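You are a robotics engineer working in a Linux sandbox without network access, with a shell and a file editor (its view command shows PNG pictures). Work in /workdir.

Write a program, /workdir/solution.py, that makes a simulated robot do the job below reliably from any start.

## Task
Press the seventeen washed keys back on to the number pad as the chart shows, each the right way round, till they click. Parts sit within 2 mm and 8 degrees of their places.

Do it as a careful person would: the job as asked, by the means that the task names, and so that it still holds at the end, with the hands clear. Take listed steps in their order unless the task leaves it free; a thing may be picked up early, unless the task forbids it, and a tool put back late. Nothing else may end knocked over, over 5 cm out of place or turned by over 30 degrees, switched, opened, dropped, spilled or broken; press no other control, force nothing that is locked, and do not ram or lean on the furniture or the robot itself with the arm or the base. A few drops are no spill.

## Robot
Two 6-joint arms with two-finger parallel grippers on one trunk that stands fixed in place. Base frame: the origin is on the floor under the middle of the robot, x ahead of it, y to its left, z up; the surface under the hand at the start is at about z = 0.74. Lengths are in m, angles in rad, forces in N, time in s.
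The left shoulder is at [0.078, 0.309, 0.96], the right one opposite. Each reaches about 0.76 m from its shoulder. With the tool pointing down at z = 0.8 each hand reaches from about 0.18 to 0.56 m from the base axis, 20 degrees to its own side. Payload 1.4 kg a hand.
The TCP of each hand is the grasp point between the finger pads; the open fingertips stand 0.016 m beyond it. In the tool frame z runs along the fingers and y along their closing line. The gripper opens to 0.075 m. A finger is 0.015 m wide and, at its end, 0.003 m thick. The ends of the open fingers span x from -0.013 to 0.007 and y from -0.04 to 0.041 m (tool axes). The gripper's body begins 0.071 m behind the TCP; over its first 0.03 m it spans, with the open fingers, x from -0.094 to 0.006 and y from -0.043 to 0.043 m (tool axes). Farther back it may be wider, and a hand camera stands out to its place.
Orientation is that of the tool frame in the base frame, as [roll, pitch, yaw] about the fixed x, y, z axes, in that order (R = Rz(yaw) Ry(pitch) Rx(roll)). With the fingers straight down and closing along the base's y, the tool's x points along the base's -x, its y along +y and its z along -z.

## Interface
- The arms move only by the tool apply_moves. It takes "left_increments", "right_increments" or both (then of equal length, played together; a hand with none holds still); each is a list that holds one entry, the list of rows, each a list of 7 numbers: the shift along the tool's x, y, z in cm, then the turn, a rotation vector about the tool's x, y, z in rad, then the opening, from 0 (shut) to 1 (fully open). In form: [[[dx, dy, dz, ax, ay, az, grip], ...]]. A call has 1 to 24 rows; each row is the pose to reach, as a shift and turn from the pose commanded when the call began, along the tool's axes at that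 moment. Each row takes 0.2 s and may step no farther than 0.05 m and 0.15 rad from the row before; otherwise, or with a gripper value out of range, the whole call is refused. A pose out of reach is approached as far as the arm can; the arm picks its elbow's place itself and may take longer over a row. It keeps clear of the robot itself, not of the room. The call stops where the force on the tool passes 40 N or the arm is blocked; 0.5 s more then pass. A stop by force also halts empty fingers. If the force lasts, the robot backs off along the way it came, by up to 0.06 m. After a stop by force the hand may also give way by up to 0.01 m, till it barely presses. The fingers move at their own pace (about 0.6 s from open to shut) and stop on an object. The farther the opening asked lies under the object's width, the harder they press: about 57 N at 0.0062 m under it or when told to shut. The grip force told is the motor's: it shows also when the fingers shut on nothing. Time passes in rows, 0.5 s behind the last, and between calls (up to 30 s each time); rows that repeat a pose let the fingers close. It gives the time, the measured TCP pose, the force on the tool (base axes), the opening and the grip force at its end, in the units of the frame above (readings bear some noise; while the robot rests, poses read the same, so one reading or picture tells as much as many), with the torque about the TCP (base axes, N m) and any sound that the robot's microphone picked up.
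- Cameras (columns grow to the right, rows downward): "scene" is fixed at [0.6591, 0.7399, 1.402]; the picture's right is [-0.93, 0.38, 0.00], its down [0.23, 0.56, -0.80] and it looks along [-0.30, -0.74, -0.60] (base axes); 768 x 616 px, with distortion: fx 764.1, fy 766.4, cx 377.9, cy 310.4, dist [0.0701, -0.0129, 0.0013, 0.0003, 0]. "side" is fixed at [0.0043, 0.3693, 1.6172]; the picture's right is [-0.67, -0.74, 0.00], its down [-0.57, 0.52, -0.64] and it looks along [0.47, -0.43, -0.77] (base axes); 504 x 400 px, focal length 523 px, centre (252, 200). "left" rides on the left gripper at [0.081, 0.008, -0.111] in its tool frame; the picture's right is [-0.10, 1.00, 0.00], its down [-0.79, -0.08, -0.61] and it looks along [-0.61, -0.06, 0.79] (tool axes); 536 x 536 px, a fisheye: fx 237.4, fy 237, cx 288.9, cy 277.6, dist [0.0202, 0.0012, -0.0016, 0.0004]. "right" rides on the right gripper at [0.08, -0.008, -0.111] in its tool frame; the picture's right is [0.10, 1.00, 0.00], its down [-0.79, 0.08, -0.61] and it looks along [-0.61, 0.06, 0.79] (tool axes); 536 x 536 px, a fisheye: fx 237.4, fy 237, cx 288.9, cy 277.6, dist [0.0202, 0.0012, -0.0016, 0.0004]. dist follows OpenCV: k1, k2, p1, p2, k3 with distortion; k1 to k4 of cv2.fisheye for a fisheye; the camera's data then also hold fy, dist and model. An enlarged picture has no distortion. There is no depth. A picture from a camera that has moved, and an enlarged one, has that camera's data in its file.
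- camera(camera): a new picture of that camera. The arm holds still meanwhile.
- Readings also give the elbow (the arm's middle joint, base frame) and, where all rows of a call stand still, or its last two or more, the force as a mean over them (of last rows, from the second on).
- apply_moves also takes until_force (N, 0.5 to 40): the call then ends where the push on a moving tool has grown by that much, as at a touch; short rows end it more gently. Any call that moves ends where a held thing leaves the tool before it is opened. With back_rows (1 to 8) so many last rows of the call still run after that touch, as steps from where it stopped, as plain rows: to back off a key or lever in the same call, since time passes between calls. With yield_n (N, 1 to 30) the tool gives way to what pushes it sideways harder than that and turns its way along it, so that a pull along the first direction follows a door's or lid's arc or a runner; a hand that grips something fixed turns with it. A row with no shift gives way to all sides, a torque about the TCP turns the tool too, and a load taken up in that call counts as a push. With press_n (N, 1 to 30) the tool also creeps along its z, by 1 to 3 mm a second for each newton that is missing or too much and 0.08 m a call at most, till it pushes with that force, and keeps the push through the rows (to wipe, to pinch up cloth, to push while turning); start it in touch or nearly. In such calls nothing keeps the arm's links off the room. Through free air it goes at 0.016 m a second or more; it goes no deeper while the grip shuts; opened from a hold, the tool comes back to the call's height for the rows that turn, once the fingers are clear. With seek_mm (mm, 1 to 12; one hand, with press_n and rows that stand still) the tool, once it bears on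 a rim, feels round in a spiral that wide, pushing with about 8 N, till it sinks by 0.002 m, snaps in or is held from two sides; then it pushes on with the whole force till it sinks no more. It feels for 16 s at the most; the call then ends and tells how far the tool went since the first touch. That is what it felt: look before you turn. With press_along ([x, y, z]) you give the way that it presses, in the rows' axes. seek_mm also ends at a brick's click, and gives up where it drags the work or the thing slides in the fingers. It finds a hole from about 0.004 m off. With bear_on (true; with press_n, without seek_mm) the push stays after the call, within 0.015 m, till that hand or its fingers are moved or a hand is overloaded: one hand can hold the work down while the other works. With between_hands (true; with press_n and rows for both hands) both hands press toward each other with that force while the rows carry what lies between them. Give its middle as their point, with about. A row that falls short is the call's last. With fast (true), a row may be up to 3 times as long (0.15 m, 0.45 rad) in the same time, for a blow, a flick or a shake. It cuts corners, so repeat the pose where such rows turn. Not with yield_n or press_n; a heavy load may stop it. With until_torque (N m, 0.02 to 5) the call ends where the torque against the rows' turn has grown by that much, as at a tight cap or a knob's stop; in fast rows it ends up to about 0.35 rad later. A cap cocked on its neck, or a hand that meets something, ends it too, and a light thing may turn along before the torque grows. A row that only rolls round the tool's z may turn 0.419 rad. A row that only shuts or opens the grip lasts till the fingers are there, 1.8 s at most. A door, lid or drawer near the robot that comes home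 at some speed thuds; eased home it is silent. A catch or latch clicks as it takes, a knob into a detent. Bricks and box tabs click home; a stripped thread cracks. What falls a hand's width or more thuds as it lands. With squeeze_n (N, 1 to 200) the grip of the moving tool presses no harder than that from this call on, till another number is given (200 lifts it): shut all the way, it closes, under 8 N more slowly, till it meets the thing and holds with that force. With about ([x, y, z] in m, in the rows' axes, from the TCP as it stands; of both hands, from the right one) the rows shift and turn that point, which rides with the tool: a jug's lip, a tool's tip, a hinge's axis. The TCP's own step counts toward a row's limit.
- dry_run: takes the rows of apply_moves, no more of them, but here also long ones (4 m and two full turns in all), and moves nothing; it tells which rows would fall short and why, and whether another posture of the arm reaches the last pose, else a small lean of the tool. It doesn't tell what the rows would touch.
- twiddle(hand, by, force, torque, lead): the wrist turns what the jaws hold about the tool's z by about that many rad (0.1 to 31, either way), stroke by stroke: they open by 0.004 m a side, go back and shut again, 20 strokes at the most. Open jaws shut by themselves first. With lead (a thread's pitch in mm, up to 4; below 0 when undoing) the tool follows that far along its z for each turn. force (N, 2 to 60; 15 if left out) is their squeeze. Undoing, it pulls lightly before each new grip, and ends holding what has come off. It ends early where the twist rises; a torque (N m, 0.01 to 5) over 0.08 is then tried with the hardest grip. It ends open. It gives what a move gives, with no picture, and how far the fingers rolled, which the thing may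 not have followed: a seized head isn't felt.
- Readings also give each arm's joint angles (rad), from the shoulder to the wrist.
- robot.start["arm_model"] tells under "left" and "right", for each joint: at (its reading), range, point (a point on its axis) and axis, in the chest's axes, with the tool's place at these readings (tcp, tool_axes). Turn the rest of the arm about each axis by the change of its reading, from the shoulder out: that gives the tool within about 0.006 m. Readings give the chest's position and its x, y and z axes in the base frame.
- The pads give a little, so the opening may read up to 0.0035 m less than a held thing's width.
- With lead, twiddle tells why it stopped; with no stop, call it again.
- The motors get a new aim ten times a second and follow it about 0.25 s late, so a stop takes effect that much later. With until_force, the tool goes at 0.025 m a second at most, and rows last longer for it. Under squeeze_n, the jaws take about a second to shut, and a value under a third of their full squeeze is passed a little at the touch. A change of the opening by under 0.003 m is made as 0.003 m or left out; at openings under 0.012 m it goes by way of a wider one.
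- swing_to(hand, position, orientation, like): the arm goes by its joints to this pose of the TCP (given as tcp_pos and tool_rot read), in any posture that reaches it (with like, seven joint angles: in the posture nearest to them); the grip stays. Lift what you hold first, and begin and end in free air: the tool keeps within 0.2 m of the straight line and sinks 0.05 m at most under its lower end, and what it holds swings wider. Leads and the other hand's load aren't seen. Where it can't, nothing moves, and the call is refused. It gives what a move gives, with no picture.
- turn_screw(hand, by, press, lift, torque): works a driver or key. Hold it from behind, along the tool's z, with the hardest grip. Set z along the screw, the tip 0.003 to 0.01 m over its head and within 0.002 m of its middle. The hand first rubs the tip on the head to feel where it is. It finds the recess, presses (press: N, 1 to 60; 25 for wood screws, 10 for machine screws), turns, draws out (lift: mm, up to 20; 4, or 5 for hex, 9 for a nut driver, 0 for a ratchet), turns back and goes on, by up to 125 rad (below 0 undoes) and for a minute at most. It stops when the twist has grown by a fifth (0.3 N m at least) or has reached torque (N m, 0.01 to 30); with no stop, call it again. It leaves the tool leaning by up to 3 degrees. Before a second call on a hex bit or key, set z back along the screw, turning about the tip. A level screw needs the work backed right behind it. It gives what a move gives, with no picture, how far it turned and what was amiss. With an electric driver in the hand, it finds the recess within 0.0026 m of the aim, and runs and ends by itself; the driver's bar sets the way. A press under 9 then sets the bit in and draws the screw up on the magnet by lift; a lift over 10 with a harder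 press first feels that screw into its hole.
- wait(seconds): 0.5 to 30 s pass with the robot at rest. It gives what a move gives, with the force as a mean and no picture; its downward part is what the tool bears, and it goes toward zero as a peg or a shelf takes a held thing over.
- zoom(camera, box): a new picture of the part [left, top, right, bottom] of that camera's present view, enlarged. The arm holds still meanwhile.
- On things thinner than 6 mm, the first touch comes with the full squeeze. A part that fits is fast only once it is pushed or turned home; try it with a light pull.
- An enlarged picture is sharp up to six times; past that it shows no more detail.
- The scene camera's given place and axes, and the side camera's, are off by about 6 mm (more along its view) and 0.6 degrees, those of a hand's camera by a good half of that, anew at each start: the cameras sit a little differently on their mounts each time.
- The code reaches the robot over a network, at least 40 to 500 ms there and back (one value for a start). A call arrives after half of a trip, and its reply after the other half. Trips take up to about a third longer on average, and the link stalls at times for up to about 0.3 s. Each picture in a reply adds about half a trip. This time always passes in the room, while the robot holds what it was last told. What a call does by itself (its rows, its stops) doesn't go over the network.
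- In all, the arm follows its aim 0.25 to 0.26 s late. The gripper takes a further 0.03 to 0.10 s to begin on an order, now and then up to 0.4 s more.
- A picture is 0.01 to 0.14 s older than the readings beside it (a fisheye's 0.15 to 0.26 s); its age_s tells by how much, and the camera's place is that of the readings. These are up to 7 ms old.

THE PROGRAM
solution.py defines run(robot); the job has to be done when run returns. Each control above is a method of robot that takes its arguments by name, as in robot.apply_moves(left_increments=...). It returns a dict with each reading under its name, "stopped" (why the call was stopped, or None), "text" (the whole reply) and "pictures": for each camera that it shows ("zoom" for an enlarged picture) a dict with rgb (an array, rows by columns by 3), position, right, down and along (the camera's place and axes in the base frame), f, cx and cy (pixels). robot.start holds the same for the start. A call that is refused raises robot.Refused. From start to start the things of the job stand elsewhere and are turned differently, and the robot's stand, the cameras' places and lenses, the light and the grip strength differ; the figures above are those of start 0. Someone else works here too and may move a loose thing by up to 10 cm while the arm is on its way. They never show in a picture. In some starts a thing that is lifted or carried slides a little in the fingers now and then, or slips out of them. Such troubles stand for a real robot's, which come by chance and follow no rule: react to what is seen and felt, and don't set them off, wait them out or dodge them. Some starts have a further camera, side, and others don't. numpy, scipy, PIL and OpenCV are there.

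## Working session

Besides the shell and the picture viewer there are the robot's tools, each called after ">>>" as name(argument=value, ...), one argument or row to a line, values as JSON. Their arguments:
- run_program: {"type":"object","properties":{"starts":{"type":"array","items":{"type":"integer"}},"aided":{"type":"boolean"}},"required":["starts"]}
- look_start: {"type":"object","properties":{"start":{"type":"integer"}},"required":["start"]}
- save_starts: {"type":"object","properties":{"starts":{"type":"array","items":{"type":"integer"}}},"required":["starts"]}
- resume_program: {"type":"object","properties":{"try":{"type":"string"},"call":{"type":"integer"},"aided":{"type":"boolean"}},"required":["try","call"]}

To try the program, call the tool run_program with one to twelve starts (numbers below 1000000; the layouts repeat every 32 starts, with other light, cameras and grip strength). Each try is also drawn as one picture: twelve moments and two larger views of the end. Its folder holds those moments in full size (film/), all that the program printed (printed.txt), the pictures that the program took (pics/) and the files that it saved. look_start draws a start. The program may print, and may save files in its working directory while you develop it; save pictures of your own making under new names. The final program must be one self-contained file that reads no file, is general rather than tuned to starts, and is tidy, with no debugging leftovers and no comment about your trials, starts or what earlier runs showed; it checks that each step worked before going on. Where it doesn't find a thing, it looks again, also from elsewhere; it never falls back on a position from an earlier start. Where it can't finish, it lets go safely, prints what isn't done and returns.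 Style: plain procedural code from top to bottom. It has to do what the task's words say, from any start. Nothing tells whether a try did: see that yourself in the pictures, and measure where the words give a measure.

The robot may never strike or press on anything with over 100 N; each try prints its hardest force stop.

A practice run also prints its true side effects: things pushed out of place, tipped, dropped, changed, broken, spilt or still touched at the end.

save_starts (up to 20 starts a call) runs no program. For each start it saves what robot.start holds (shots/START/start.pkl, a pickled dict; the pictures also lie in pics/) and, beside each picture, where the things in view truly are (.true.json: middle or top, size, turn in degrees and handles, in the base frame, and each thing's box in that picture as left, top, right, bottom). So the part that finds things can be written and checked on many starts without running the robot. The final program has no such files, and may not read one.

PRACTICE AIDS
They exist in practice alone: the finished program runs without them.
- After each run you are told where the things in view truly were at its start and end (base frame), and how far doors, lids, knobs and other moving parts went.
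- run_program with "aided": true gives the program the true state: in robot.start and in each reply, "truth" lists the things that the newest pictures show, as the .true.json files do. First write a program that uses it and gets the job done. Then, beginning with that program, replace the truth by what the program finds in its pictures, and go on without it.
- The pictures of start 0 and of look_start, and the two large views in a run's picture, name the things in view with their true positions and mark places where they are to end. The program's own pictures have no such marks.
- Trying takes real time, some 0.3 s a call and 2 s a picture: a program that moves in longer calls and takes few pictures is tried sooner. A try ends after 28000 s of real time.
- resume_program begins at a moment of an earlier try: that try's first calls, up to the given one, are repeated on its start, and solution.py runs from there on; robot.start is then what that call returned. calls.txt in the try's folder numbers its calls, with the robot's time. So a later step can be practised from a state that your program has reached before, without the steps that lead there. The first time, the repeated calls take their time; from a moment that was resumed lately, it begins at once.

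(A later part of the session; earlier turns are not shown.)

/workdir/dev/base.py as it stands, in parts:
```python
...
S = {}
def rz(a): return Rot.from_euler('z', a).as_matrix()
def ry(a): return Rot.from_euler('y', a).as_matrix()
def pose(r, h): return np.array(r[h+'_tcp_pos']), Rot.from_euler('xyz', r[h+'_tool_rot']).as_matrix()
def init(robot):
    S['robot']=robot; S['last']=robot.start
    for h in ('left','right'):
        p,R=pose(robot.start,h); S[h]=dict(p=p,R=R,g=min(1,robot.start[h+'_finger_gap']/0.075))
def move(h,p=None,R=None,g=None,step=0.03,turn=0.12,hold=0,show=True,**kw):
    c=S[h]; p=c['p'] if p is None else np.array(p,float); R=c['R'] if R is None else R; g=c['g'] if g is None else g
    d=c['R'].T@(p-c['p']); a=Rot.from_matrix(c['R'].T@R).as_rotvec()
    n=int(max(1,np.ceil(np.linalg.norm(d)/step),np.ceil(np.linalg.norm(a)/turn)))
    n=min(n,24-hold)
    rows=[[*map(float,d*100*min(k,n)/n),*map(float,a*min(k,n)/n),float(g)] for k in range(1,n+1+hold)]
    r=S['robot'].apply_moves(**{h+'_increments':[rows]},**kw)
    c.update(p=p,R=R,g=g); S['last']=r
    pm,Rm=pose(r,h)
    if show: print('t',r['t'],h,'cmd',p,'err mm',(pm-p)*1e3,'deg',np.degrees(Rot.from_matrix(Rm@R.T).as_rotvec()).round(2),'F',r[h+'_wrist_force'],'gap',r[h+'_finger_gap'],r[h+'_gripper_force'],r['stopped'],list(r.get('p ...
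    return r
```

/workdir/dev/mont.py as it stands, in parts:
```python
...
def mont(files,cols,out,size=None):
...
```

View /tmp/m.png

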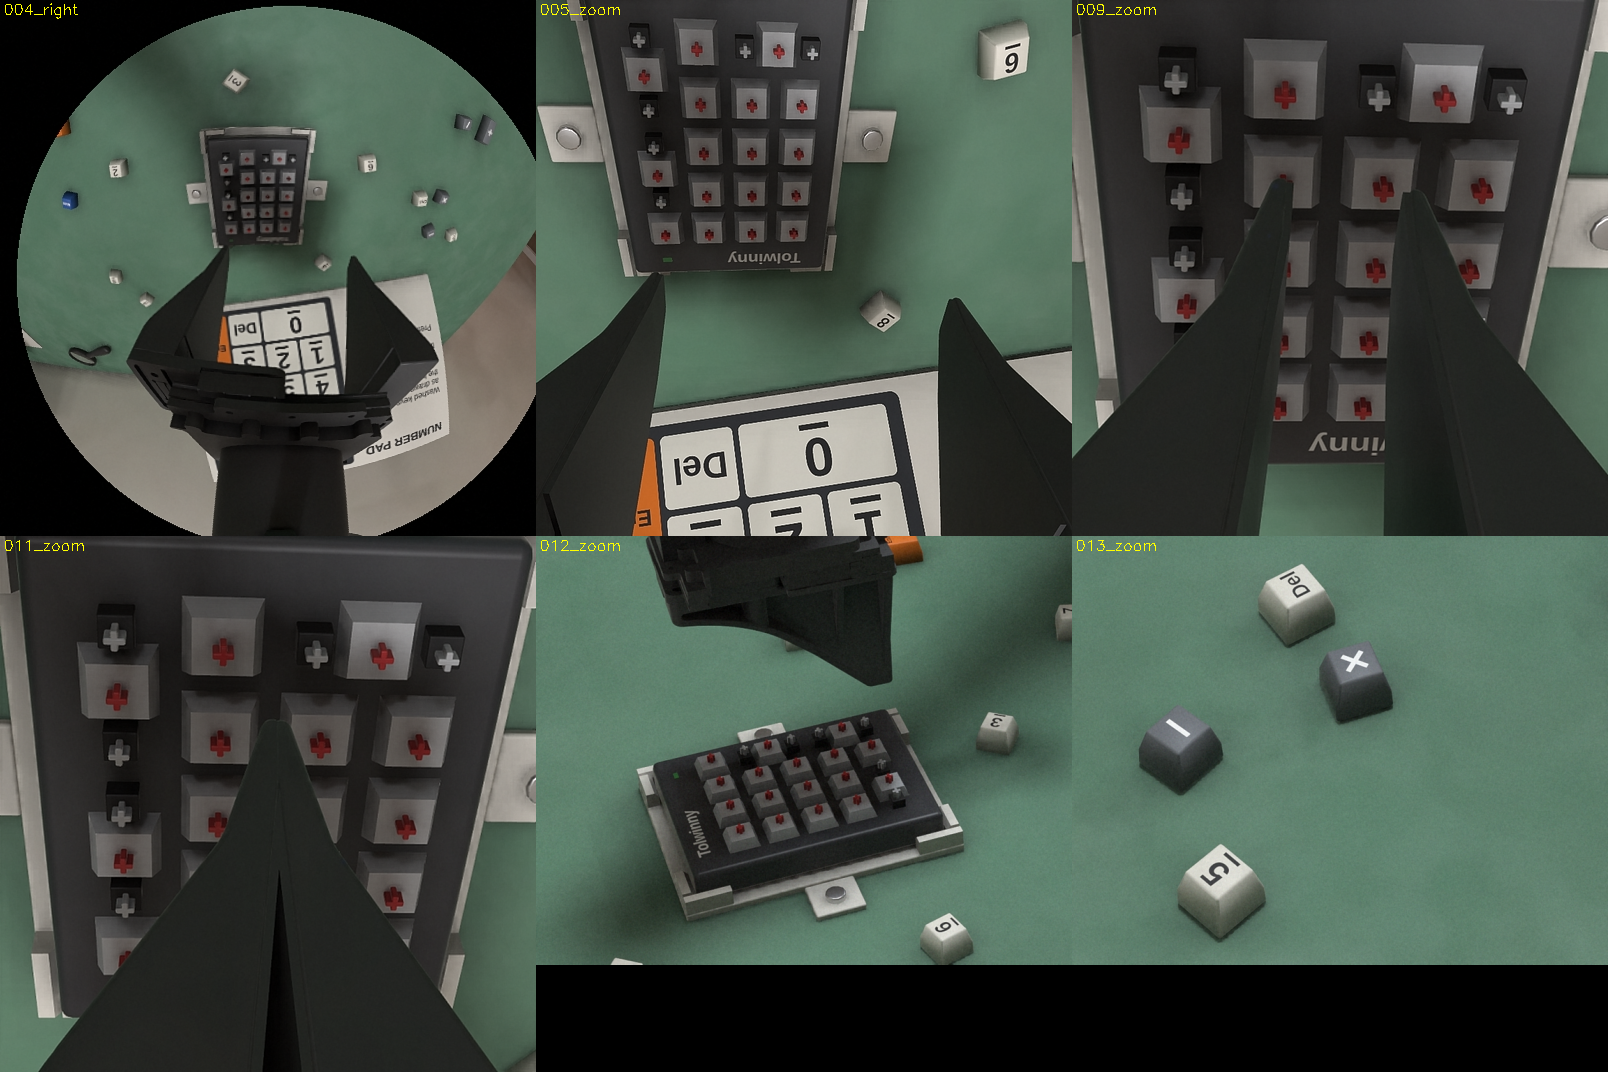

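```bash
cd /workdir; cat > dev/cam.py <<'E'
import numpy as np, cv2, json, pickle
def axes(p): return np.array([p['right'],p['down'],p['along']],float).T
def project(p,P):
    P=np.asarray(P,float); Q=(P-np.array(p['position']))@axes(p)
    x=Q[...,0]/Q[...,2]; y=Q[...,1]/Q[...,2]
    m=p.get('model'); 
    if m=='radial':
        k1,k2,p1,p2,k3=p['dist']; r2=np.minimum(x*x+y*y,2); s=1+k1*r2+k2*r2**2+k3*r2**3
        x,y=x*s+2*p1*x*y+p2*(r2+2*x*x), y*s+p1*(r2+2*y*y)+2*p2*x*y
    elif m=='fisheye':
        rr=np.hypot(Q[...,0],Q[...,1])+1e-12; th=np.arctan2(rr,Q[...,2]); k=p['dist']
        td=th*(1+k[0]*th**2+k[1]*th**4+k[2]*th**6+k[3]*th**8); x=Q[...,0]/rr*td; y=Q[...,1]/rr*td
    return np.stack([p['f']*x+p['cx'],p.get('fy',p['f'])*y+p['cy']],-1)
def load(f):
    p=json.load(open(f.replace('.png','.json'))); p['rgb']=cv2.imread(f)[:,:,::-1].copy(); return p
def top(p,z,x0,x1,y0,y1,res):
    X,Y=np.meshgrid(np.arange(x1,x0,-res),np.arange(y1,y0,-res),indexing='ij')
    uv=project(p,np.stack([X,Y,np.full_like(X,z)],-1)).astype(np.float32)
    return cv2.remap(p['rgb'],uv[...,0],uv[...,1],cv2.INTER_LINEAR)
E
cat > /tmp/t.py <<'E'
import sys; sys.path.insert(0,'dev')
from cam import *; from mont import mont
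ims=[]
for s in range(32):
    d=pickle.load(open(f'shots/{s}/start.pkl','rb'))
    im=top(d['pictures']['scene'],0.755,0.25,0.95,-0.5,0.5,0.0025)[:,:,::-1].copy()
    for x in (0.4,0.5,0.6): cv2.line(im,(0,int((0.95-x)/.0025)),(400,int((0.95-x)/.0025)),(0,255,255),1) if x==0.5 else cv2.line(im,(0,int((0.95-x)/.0025)),(20,int((0.95-x)/.0025)),(0,255,255),1)
    cv2.line(im,(200,260),(200,280),(0,255,255),1)
    cv2.putText(im,str(s),(5,25),0,0.8,(0,255,255),2); ims.append(im)
mont(ims,6,'/tmp/m.png',330)
E
python3 /tmp/t.py
```

```text
(no output)
```

View /tmp/m.png

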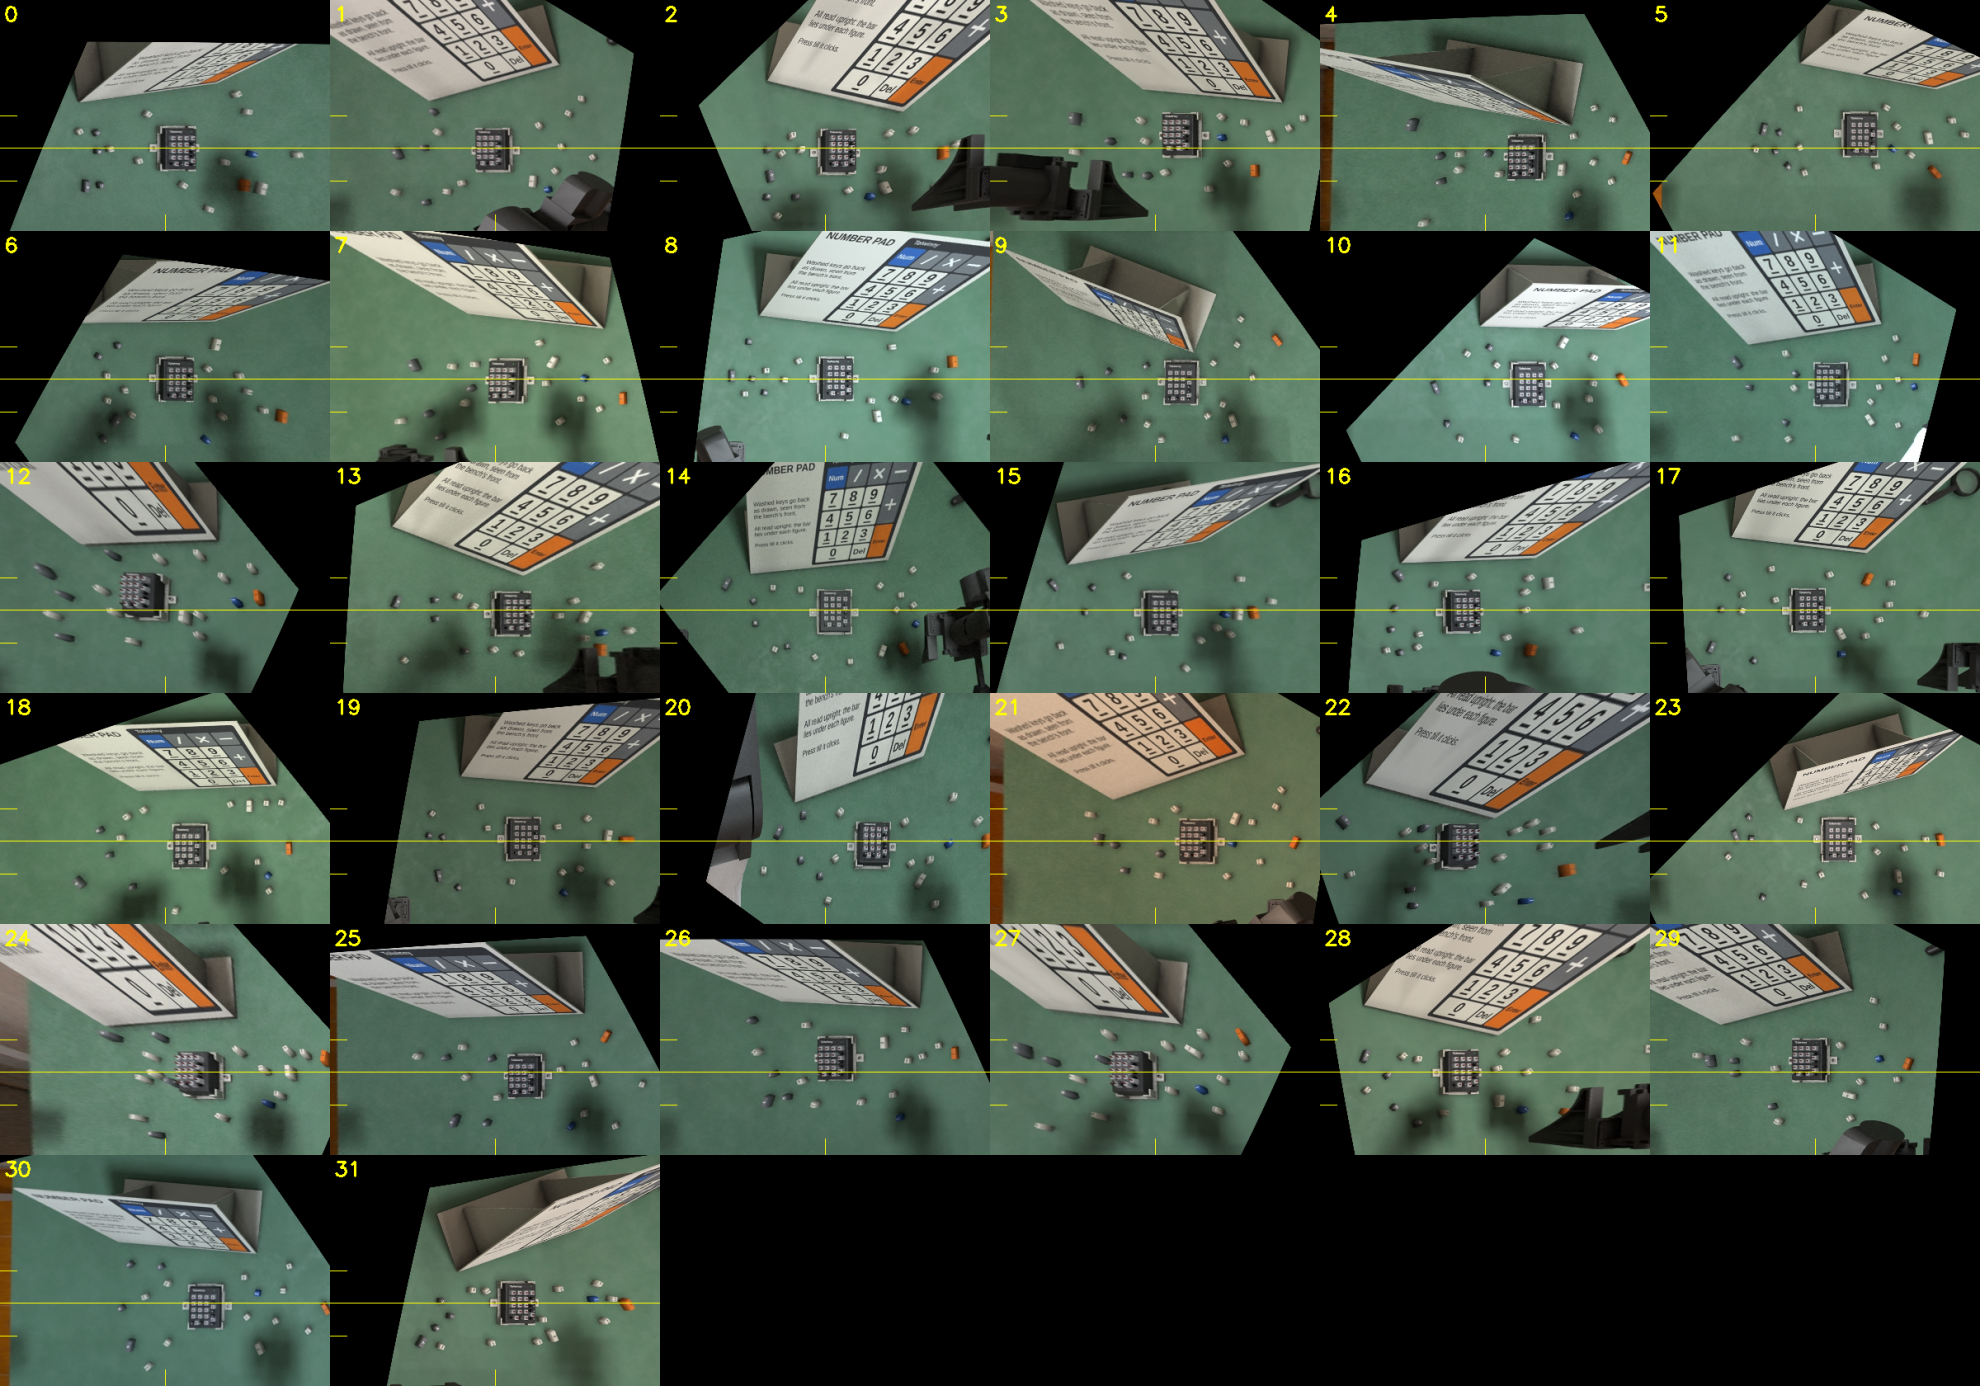

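```bash
cd /workdir; cat > dev/kin.py <<'E'
import numpy as np, cv2
from scipy.spatial.transform import Rotation as Rot
def rot(v): return cv2.Rodrigues(np.asarray(v,float))[0]
def rotvec(R): return Rot.from_matrix(R).as_rotvec()
J6=[0,1,3,4,5,6]
def fk(m,q,chest=(0,0,0.96)):
    R=np.eye(3); t=np.array(chest,float); pts=[]; axs=[]
    for k,j in enumerate(J6):
        a=np.array(m['axis'][j]); a=a/np.linalg.norm(a); p=np.array(m['point'][j])
        pts.append(R@p+t); axs.append(R@a)
        Rj=rot(a*(q[k]-m['at'][j])); t=t+R@(p-Rj@p); R=R@Rj
    U,_,V=np.linalg.svd(np.array(m['tool_axes']).T)
    tcp=R@np.array(m['tcp'])+t; axs=np.array(axs); pts=np.array(pts)
    return tcp,R@U@V,np.vstack([np.cross(axs,tcp-pts).T,axs.T]),pts
def ik(m,p,R,q0=None,margin=0.0):
    rng=np.array(m['range'])[J6]; lo=rng[:,0]+margin; hi=rng[:,1]-margin; lo[2]=0.3+margin
    q=np.array(m['at'])[J6] if q0 is None else q0.copy()
    for it in range(40):
        t,Rr,J,_=fk(m,q); e=np.r_[p-t,0.2*rotvec(R@Rr.T)]; J[3:]*=0.2
        if np.linalg.norm(e)<2e-4: return q
        dq=np.linalg.solve(J.T@J+1e-4*np.eye(6),J.T@e); dq*=min(1,0.5/np.abs(dq).max())
        qn=np.clip(q+dq,lo,hi)
        if np.abs(qn-q).max()<1e-4: break
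        q=qn
    return None
E
cat > /tmp/t.py <<'E'
import sys; sys.path.insert(0,'dev')
from kin import *; import pickle,json,glob
np.set_printoptions(precision=3,suppress=True,linewidth=200)
d=pickle.load(open('shots/0/start.pkl','rb')); M=d['arm_model']
t,R,J,pts=fk(M['right'],np.array([0.536, 1.206, 0.398, 1.499, 1.56, 0.527])); print(t,Rot.from_matrix(R).as_euler('xyz')); print(pts)
for e in (0.03,0.1,0.2,0.3,0.4,0.6):
    t,R,J,pts=fk(M['right'],np.array([0.536, 1.206, e, 1.499, 1.56, 0.527])); print(e,np.linalg.norm(pts[3]-pts[1]))
DOWN=np.diag([-1.,1,-1])
def Rt(yaw,lean): return rot([0,0,np.radians(yaw)])@rot([0,-np.radians(lean),0])@DOWN
for h,P in [('right',(0.54,-0.04,0.785)),('right',(0.58,0.09,0.785)),('right',(0.45,-0.15,0.785)),('left',(0.54,-0.04,0.785)),('left',(0.58,-0.16,0.785))]:
  print(h,P)
  for yaw in (-90,-45,0,45,90,180):
    ok=[l for l in range(-70,71,5) if ik(M[h],np.array(P),Rt(yaw,l),margin=0.1) is not None]
    print('   ',yaw,(ok[0],ok[-1]) if ok else None)
E
python3 /tmp/t.py
```

```text
[ 0.465 -0.032  0.865] [ 3.113  0.028 -3.133]
[[ 0.06  -0.3    0.919]
 [ 0.077 -0.29   0.96 ]
 [ 0.289 -0.164  1.054]
 [ 0.502 -0.038  1.106]
 [ 0.538 -0.016  1.034]
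 [ 0.505 -0.035  0.997]]
0.03 0.5134308663009968
0.1 0.5150067844495022
0.2 0.5161640828471402
0.3 0.5160319169643843
0.4 0.5146106176683791
0.6 0.5079180699715241
right (0.54, -0.04, 0.785)
    -90 (-60, -10)
    -45 (25, 70)
    0 (15, 70)
    45 (15, 70)
    90 (20, 70)
    180 None
right (0.58, 0.09, 0.785)
    -90 None
    -45 None
    0 (50, 70)
    45 (40, 70)
    90 (65, 70)
    180 None
right (0.45, -0.15, 0.785)
    -90 (-70, 15)
    -45 (-30, 70)
    0 (-15, 70)
    45 (-15, 70)
    90 (-35, 70)
    180 None
left (0.54, -0.04, 0.785)
    -90 (35, 70)
    -45 (25, 70)
    0 (30, 70)
    45 None
    90 None
    180 None
left (0.58, -0.16, 0.785)
    -90 None
    -45 (55, 70)
    0 (70, 70)
    45 None
    90 None
    180 None
```

```bash
cd /workdir; cat > dev/e2.py <<'E'
def Rt(yaw,lean): return rz(np.radians(yaw))@ry(-np.radians(lean))@DOWN
LOG=[]
def shot(h,box=(199,150,379,330)):
    r=S['robot'].zoom(camera=h,box=list(box)); l=S['last']
    LOG.append(dict(cmd=(S[h]['p'].copy(),S[h]['R'].copy()),meas=pose(l,h),q=l[h+'_joint angles'],pic=r['pictures']['zoom']))
def run(robot):
    init(robot); h='right'
    move(h,[0.50,-0.04,0.88],Rt(0,30),hold=2); shot(h)
    move(h,[0.50,-0.04,0.84],hold=2); shot(h)
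    move(h,[0.50,-0.04,0.815],hold=2); shot(h)
    for k in range(3):
        r=robot.wait(seconds=1); print(r['right_tcp_pos'],r['right_tool_rot'],r['right_wrist_force']); S['last']=r
    shot(h)
    for ax in range(3):
        print('axis',ax)
        for s in (1,1,1,1,1,-1,-1,-1,-1,-1,-1,-1,1,1):
            d=np.zeros(3); d[ax]=s*0.002
            move(h,S[h]['p']+d); shot(h)
    move(h,[0.50,-0.04,0.84],Rt(0,20),hold=2); shot(h)
    move(h,[0.50,-0.04,0.84],Rt(0,40),hold=2); shot(h)
    move(h,[0.50,-0.04,0.84],Rt(30,30),hold=2); shot(h)
    move(h,[0.50,-0.04,0.84],Rt(80,30),hold=2); shot(h)
    move(h,[0.46,-0.06,0.84],Rt(0,20),hold=2); shot(h)
    move(h,[0.48,-0.06,0.83],Rt(-90,-25),hold=2); shot(h,(179,130,399,350))
    print(S['last']['text'])
    pickle.dump(LOG,open('log.pkl','wb'))
E
cat dev/base.py dev/e2.py > solution.py
```

```text
(no output)
```

>>> run_program(
  starts=[0],
)

```text
start 0: the program ran to its end; ended at 73 s after 106 calls; force stops 0; side effects: none; picture: runs/005_start0/film.png
truly, at the start (base frame, m): blue key middle [0.481, -0.258, 0.747], turned -112.0 degrees; grey key middle [0.385, 0.198, 0.747], turned -81.0 degrees; grey key middle [0.489, 0.206, 0.747], turned -91.0 degrees; grey key middle [0.545, 0.21, 0.747], turned -62.0 degrees; white key middle [0.314, -0.128, 0.747], turned -107.0 degrees; white key middle [0.602, 0.057, 0.747], turned -128.0 degrees; white key middle [0.609, -0.242, 0.747], turned -104.0 degrees; grey key middle [0.382, 0.242, 0.747], turned -94.0 degrees; white key middle [0.662, -0.21, 0.747], turned -150.0 degrees; white key middle [0.549, 0.263, 0.747], turned -65.0 degrees; white key middle [0.46, 0.084, 0.747], turned -74.0 degrees; white key middle [0.479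, -0.393, 0.747], turned -82.0 degrees; white key middle [0.456, -0.176, 0.747], turned -98.0 degrees; white key middle [0.386, -0.05, 0.747], turned -38.0 degrees; orange key middle [0.386, -0.236, 0.747], turned -95.0 degrees; white key middle [0.377, -0.285, 0.747], turned -14.0 degrees
truly, at the end (base frame, m): blue key middle [0.481, -0.258, 0.747], turned -112.0 degrees; grey key middle [0.385, 0.198, 0.747], turned -81.0 degrees; grey key middle [0.489, 0.206, 0.747], turned -91.0 degrees; grey key middle [0.545, 0.21, 0.747], turned -62.0 degrees; white key middle [0.314, -0.128, 0.747], turned -107.0 degrees; white key middle [0.602, 0.057, 0.747], turned -128.0 degrees; white key middle [0.609, -0.242, 0.747], turned -104.0 degrees; grey key middle [0.382, 0.242, 0.747], turned -94.0 degrees; white key middle [0.662, -0.21, 0.747], turned -150.0 degrees; white key middle [0.549, 0.263, 0.747], turned -65.0 degrees; white key middle [0.46, 0.084, 0.747], turned -74.0 degrees; white key middle [0.479, -0.393, 0.747], turned -82.0 degrees; white key middle [0.456, -0.176, 0.747], turned -98.0 degrees; white key middle [0.386, -0.05, 0.747], turned -38.0 degrees; orange key middle [0.386, -0.236, 0.747], turned -95.0 degrees; white key middle [0.377, -0.285, 0.747], turned -14.0 degrees
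e []
t 49.2 right cmd [ 0.5   -0.04   0.819] err mm [-3.2  2.  -3.5] deg [0.33 0.78 0.39] F [1.5, 1.5, 0.3] gap 0.075 0.1 None []
t 50.3 right cmd [ 0.5   -0.04   0.817] err mm [-3.   1.8 -1.5] deg [0.33 0.78 0.28] F [1.4, 1.0, -0.3] gap 0.075 0.1 None []
t 51.4 right cmd [ 0.5   -0.04   0.815] err mm [-3.1  1.8  0.4] deg [0.33 0.78 0.28] F [0.3, 0.5, 0.2] gap 0.075 0.0 None []
t 52.4 right cmd [ 0.5   -0.04   0.813] err mm [-2.7  1.9  2.4] deg [0.38 0.72 0.31] F [1.2, 1.2, 0.8] gap 0.075 0.0 None []
t 53.5 right cmd [ 0.5   -0.04   0.811] err mm [-2.   2.4  4.5] deg [0.53 0.49 0.28] F [2.5, 1.0, 0.6] gap 0.075 0.0 None []
t 54.5 right cmd [ 0.5   -0.04   0.813] err mm [-1.8  2.3  2.4] deg [0.53 0.49 0.28] F [2.0, 0.5, 0.3] gap 0.075 0.2 None []
t 55.6 right cmd [ 0.5   -0.04   0.815] err mm [-1.8  2.2  0.4] deg [0.53 0.49 0.28] F [0.8, 0.7, 1.3] gap 0.075 0.0 None []
t 57.2 right cmd [ 0.5  -0.04  0.84] err mm [3.2 1.4 7.8] deg [ 0.03 -2.17  0.1 ] F [-5.0, -2.9, -0.4] gap 0.075 0.1 None []
t 59.1 right cmd [ 0.5  -0.04  0.84] err mm [ -3.7  -1.4 -14.6] deg [-0.25  2.53 -0.29] F [5.9, 3.8, -0.6] gap 0.075 0.1 None []
t 61.4 right cmd [ 0.5  -0.04  0.84] err mm [-1.2  1.   0.7] deg [-0.19 -1.12 -1.11] F [-5.1, -1.4, -1.2] gap 0.075 0.1 None []
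t 64.2 right cmd [ 0.5  -0.04  0.84] err mm [-0.1  1.8  7. ] deg [-0.34 -1.43 -0.43] F [-7.8, -3.1, 0.4] gap 0.075 0.0 None []
t 67.9 right cmd [ 0.46 -0.06  0.84] err mm [ -1.6  -1.2 -15.6] deg [0.3  1.21 0.71] F [0.7, 0.2, -2.3] gap 0.075 0.0 None []
t 72.3 right cmd [ 0.48 -0.06  0.83] err mm [-2.8  1.2 -3.6] deg [-1.4   0.17  1.18] F [3.7, 0.9, 0.3] gap 0.075 0.1 None []
t: 72.3
left_tcp_pos: [0.2822, 0.432, 0.9793]
left_tool_rot: [-3.135, -0.032, -3.128]
left_wrist_force: [-0.1, 0.5, 0.1]
left_mean force: [-0.27, 0.18, 0.18]
left_wrist_torque: [0.0, 0.01, 0.02]
left_finger_gap: 0.075
left_gripper_force: 0.0
left_joint angles: [-0.459, 0.124, 0.0, 1.702, 1.346, 1.578, -0.443]
left_elbow: [0.107, 0.323, 1.2221]
right_tcp_pos: [0.4772, -0.0588, 0.8264]
right_tool_rot: [-3.138, -0.412, 1.59]
right_wrist_force: [3.7, 0.9, 0.3]
right_mean force: [3.73, 1.5, 0.16]
right_wrist_torque: [-0.12, 0.04, 0.02]
right_finger_gap: 0.075
right_gripper_force: 0.1
right_joint angles: [0.309, 0.784, 0.0, 1.489, 0.749, 1.176, 1.883]
right_elbow: [0.2561, -0.2371, 1.147]
right joints allow a turn about the tool's z of: [0.0, -4.014]
chest position: [-0.0001, 0.0001, 0.96]
chest axes: [[1.0, 0.0, 0.0], [0.0, 1.0, 0.0], [0.0, 0.0, 1.0]]
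```

```bash
cd /workdir; ls runs runs/005*; cut -c1-150 runs/005*/printed.txt | head -58
```

```text
runs:
003_start2
004_start0
005_start0

runs/005_start0:
calls.txt
film
film.png
log.pkl
pics
printed.txt
solution.py
t 2.6 right cmd [ 0.5  -0.04  0.88] err mm [-8.7 -5.6  2.4] deg [-0.03  1.7   0.88] F [-5.8, -4.7, -1.3] gap 0.075 0.0 None []
t 4.3 right cmd [ 0.5  -0.04  0.84] err mm [-0.4 -0.1 13.1] deg [ 0.97 -0.02  0.77] F [0.5, -0.2, 2.9] gap 0.075 0.1 None []
t 5.9 right cmd [ 0.5   -0.04   0.815] err mm [ 0.4  0.9 12.9] deg [ 0.97 -0.02  0.77] F [-0.2, -0.5, 2.7] gap 0.075 0.0 None []
[0.5003, -0.039, 0.8276] [3.122, 0.524, -3.138] [0.2, -0.2, 2.3]
[0.5002, -0.0389, 0.8274] [3.122, 0.524, -3.138] [-1.1, -0.7, 2.4]
[0.5001, -0.0391, 0.8273] [3.122, 0.524, -3.138] [0.3, -0.8, 2.6]
axis 0
t 12.1 right cmd [ 0.502 -0.04   0.815] err mm [-2.1  1.  11.3] deg [0.87 0.09 0.82] F [-2.0, -1.8, 1.8] gap 0.075 0.0 None []
t 13.1 right cmd [ 0.504 -0.04   0.815] err mm [-4.4  0.2  8.3] deg [0.67 0.38 0.76] F [-4.9, -3.0, 0.9] gap 0.075 0.1 None []
t 14.2 right cmd [ 0.506 -0.04   0.815] err mm [-6.4 -0.8  6.1] deg [0.53 0.55 0.62] F [-5.4, -3.9, 0.6] gap 0.075 0.1 None []
t 15.2 right cmd [ 0.508 -0.04   0.815] err mm [-7.4 -0.2  4. ] deg [0.52 0.72 0.74] F [-5.9, -5.1, 1.0] gap 0.075 0.1 None []
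t 16.2 right cmd [ 0.51  -0.04   0.815] err mm [-6.2  0.8  5.4] deg [0.67 0.32 0.59] F [-7.1, -4.5, -0.2] gap 0.075 0.1 None []
t 17.3 right cmd [ 0.508 -0.04   0.815] err mm [-4.5  1.3  5.4] deg [0.67 0.32 0.59] F [-4.9, -3.2, 0.1] gap 0.075 0.1 None []
t 18.3 right cmd [ 0.506 -0.04   0.815] err mm [-2.8  1.8  5.6] deg [0.67 0.32 0.71] F [-2.4, -1.6, 1.3] gap 0.075 0.0 None []
t 19.4 right cmd [ 0.504 -0.04   0.815] err mm [-1.   2.   5.6] deg [0.67 0.32 0.71] F [-0.9, -0.2, 1.2] gap 0.075 0.0 None []
t 20.5 right cmd [ 0.502 -0.04   0.815] err mm [0.7 2.4 5.7] deg [0.67 0.32 0.71] F [2.0, 1.2, 0.3] gap 0.075 0.1 None []
t 21.5 right cmd [ 0.5   -0.04   0.815] err mm [0.6 1.4 3.5] deg [0.52 0.61 0.79] F [3.2, 1.8, 0.9] gap 0.075 0.0 None []
t 22.6 right cmd [ 0.498 -0.04   0.815] err mm [-0.4 -0.5  0.6] deg [0.27 1.01 0.76] F [3.8, 2.2, -0.2] gap 0.075 0.0 None []
t 23.6 right cmd [ 0.496 -0.04   0.815] err mm [-1.1 -1.8 -2. ] deg [0.07 1.41 0.77] F [4.1, 2.6, 0.3] gap 0.075 0.1 None []
t 24.7 right cmd [ 0.498 -0.04   0.815] err mm [-3.4 -2.  -2.4] deg [-0.04  1.41  0.7 ] F [2.3, 1.8, 0.4] gap 0.075 0.0 None []
t 25.7 right cmd [ 0.5   -0.04   0.815] err mm [-5.3 -2.  -2.5] deg [-0.04  1.41  0.7 ] F [0.7, 0.0, 1.0] gap 0.075 0.0 None []
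axis 1
t 26.8 right cmd [ 0.5   -0.038  0.815] err mm [-5.3 -3.7 -2.5] deg [-0.03  1.41  0.77] F [-1.5, -1.5, 0.2] gap 0.075 0.0 None []
t 27.9 right cmd [ 0.5   -0.036  0.815] err mm [-5.3 -5.4 -2.4] deg [0.07 1.41 0.71] F [-2.2, -4.0, 0.4] gap 0.075 0.2 None []
t 28.9 right cmd [ 0.5   -0.034  0.815] err mm [-5.2 -4.9 -1.7] deg [0.17 1.3  0.77] F [-4.2, -3.8, 0.1] gap 0.075 0.0 None []
t 30.0 right cmd [ 0.5   -0.032  0.815] err mm [-4.4 -4.6 -0.4] deg [0.32 1.01 0.68] F [-4.1, -4.9, 0.0] gap 0.075 0.0 None []
t 31.0 right cmd [ 0.5   -0.03   0.815] err mm [-1.8 -3.4  2.8] deg [0.72 0.44 0.68] F [-6.2, -4.7, 0.2] gap 0.075 0.1 None []
t 32.0 right cmd [ 0.5   -0.032  0.815] err mm [-1.8 -1.4  2.9] deg [0.72 0.44 0.68] F [-3.2, -2.9, 0.3] gap 0.075 0.1 None []
t 33.1 right cmd [ 0.5   -0.034  0.815] err mm [-1.7  0.5  3. ] deg [0.72 0.44 0.68] F [-0.9, -0.2, 1.5] gap 0.075 0.1 None []
t 34.3 right cmd [ 0.5   -0.036  0.815] err mm [-1.5  1.7  3.1] deg [0.72 0.44 0.62] F [-0.3, -0.6, 0.8] gap 0.075 0.0 None []
t 35.4 right cmd [ 0.5   -0.038  0.815] err mm [-1.1  3.   3.2] deg [0.68 0.38 0.48] F [0.8, 0.5, 1.3] gap 0.075 0.1 None []
t 36.4 right cmd [ 0.5   -0.04   0.815] err mm [-0.5  3.9  2.8] deg [0.68 0.38 0.36] F [3.6, 1.9, 1.7] gap 0.075 0.0 None []
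t 37.5 right cmd [ 0.5   -0.042  0.815] err mm [-2.2  4.9  1.2] deg [0.43 0.61 0.39] F [3.2, 2.8, 0.4] gap 0.075 0.0 None []
t 38.6 right cmd [ 0.5   -0.044  0.815] err mm [-3.2  6.   0.3] deg [0.33 0.78 0.39] F [2.3, 2.4, 0.4] gap 0.075 0.1 None []
t 39.8 right cmd [ 0.5   -0.042  0.815] err mm [-3.3  3.9  0.2] deg [0.33 0.78 0.39] F [2.8, 2.1, 0.9] gap 0.075 0.1 None []
t 40.8 right cmd [ 0.5   -0.04   0.815] err mm [-3.3  2.1  0.1] deg [0.33 0.78 0.39] F [0.5, 0.4, -0.1] gap 0.075 0.1 None []
axis 2
t 41.9 right cmd [ 0.5   -0.04   0.817] err mm [-3.3  2.2 -1.9] deg [0.33 0.78 0.39] F [-0.1, 0.0, 0.6] gap 0.075 0.0 None []
t 42.9 right cmd [ 0.5   -0.04   0.819] err mm [-3.3  2.  -3.8] deg [0.33 0.78 0.39] F [1.8, 1.1, 0.4] gap 0.075 0.1 None []
t 44.0 right cmd [ 0.5   -0.04   0.821] err mm [-3.5  2.3 -5.8] deg [0.33 0.78 0.39] F [0.3, 0.6, -0.9] gap 0.075 0.1 None []
t 45.0 right cmd [ 0.5   -0.04   0.823] err mm [-3.2  2.  -7.7] deg [0.33 0.78 0.39] F [0.8, 1.2, -0.5] gap 0.075 0.1 None []
t 46.0 right cmd [ 0.5   -0.04   0.825] err mm [-3.3  2.1 -9.6] deg [0.33 0.78 0.39] F [1.3, 1.1, -0.8] gap 0.075 0.1 None []
t 47.1 right cmd [ 0.5   -0.04   0.823] err mm [-3.1  2.1 -7.5] deg [0.33 0.78 0.39] F [-1.1, -0.1, -1.2] gap 0.075 0.1 None []
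t 48.2 right cmd [ 0.5   -0.04   0.821] err mm [-3.   1.9 -5.5] deg [0.33 0.78 0.39] F [0.6, 0.2, -0.5] gap 0.075 0.0 None []
t 49.2 right cmd [ 0.5   -0.04   0.819] err mm [-3.2  2.  -3.5] deg [0.33 0.78 0.39] F [1.5, 1.5, 0.3] gap 0.075 0.1 None []
t 50.3 right cmd [ 0.5   -0.04   0.817] err mm [-3.   1.8 -1.5] deg [0.33 0.78 0.28] F [1.4, 1.0, -0.3] gap 0.075 0.1 None []
t 51.4 right cmd [ 0.5   -0.04   0.815] err mm [-3.1  1.8  0.4] deg [0.33 0.78 0.28] F [0.3, 0.5, 0.2] gap 0.075 0.0 None []
t 52.4 right cmd [ 0.5   -0.04   0.813] err mm [-2.7  1.9  2.4] deg [0.38 0.72 0.31] F [1.2, 1.2, 0.8] gap 0.075 0.0 None []
t 53.5 right cmd [ 0.5   -0.04   0.811] err mm [-2.   2.4  4.5] deg [0.53 0.49 0.28] F [2.5, 1.0, 0.6] gap 0.075 0.0 None []
t 54.5 right cmd [ 0.5   -0.04   0.813] err mm [-1.8  2.3  2.4] deg [0.53 0.49 0.28] F [2.0, 0.5, 0.3] gap 0.075 0.2 None []
t 55.6 right cmd [ 0.5   -0.04   0.815] err mm [-1.8  2.2  0.4] deg [0.53 0.49 0.28] F [0.8, 0.7, 1.3] gap 0.075 0.0 None []
t 57.2 right cmd [ 0.5  -0.04  0.84] err mm [3.2 1.4 7.8] deg [ 0.03 -2.17  0.1 ] F [-5.0, -2.9, -0.4] gap 0.075 0.1 None []
t 59.1 right cmd [ 0.5  -0.04  0.84] err mm [ -3.7  -1.4 -14.6] deg [-0.25  2.53 -0.29] F [5.9, 3.8, -0.6] gap 0.075 0.1 None []
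t 61.4 right cmd [ 0.5  -0.04  0.84] err mm [-1.2  1.   0.7] deg [-0.19 -1.12 -1.11] F [-5.1, -1.4, -1.2] gap 0.075 0.1 None []
t 64.2 right cmd [ 0.5  -0.04  0.84] err mm [-0.1  1.8  7. ] deg [-0.34 -1.43 -0.43] F [-7.8, -3.1, 0.4] gap 0.075 0.0 None []
t 67.9 right cmd [ 0.46 -0.06  0.84] err mm [ -1.6  -1.2 -15.6] deg [0.3  1.21 0.71] F [0.7, 0.2, -2.3] gap 0.075 0.0 None []
t 72.3 right cmd [ 0.48 -0.06  0.83] err mm [-2.8  1.2 -3.6] deg [-1.4   0.17  1.18] F [3.7, 0.9, 0.3] gap 0.075 0.1 None []
t: 72.3
```

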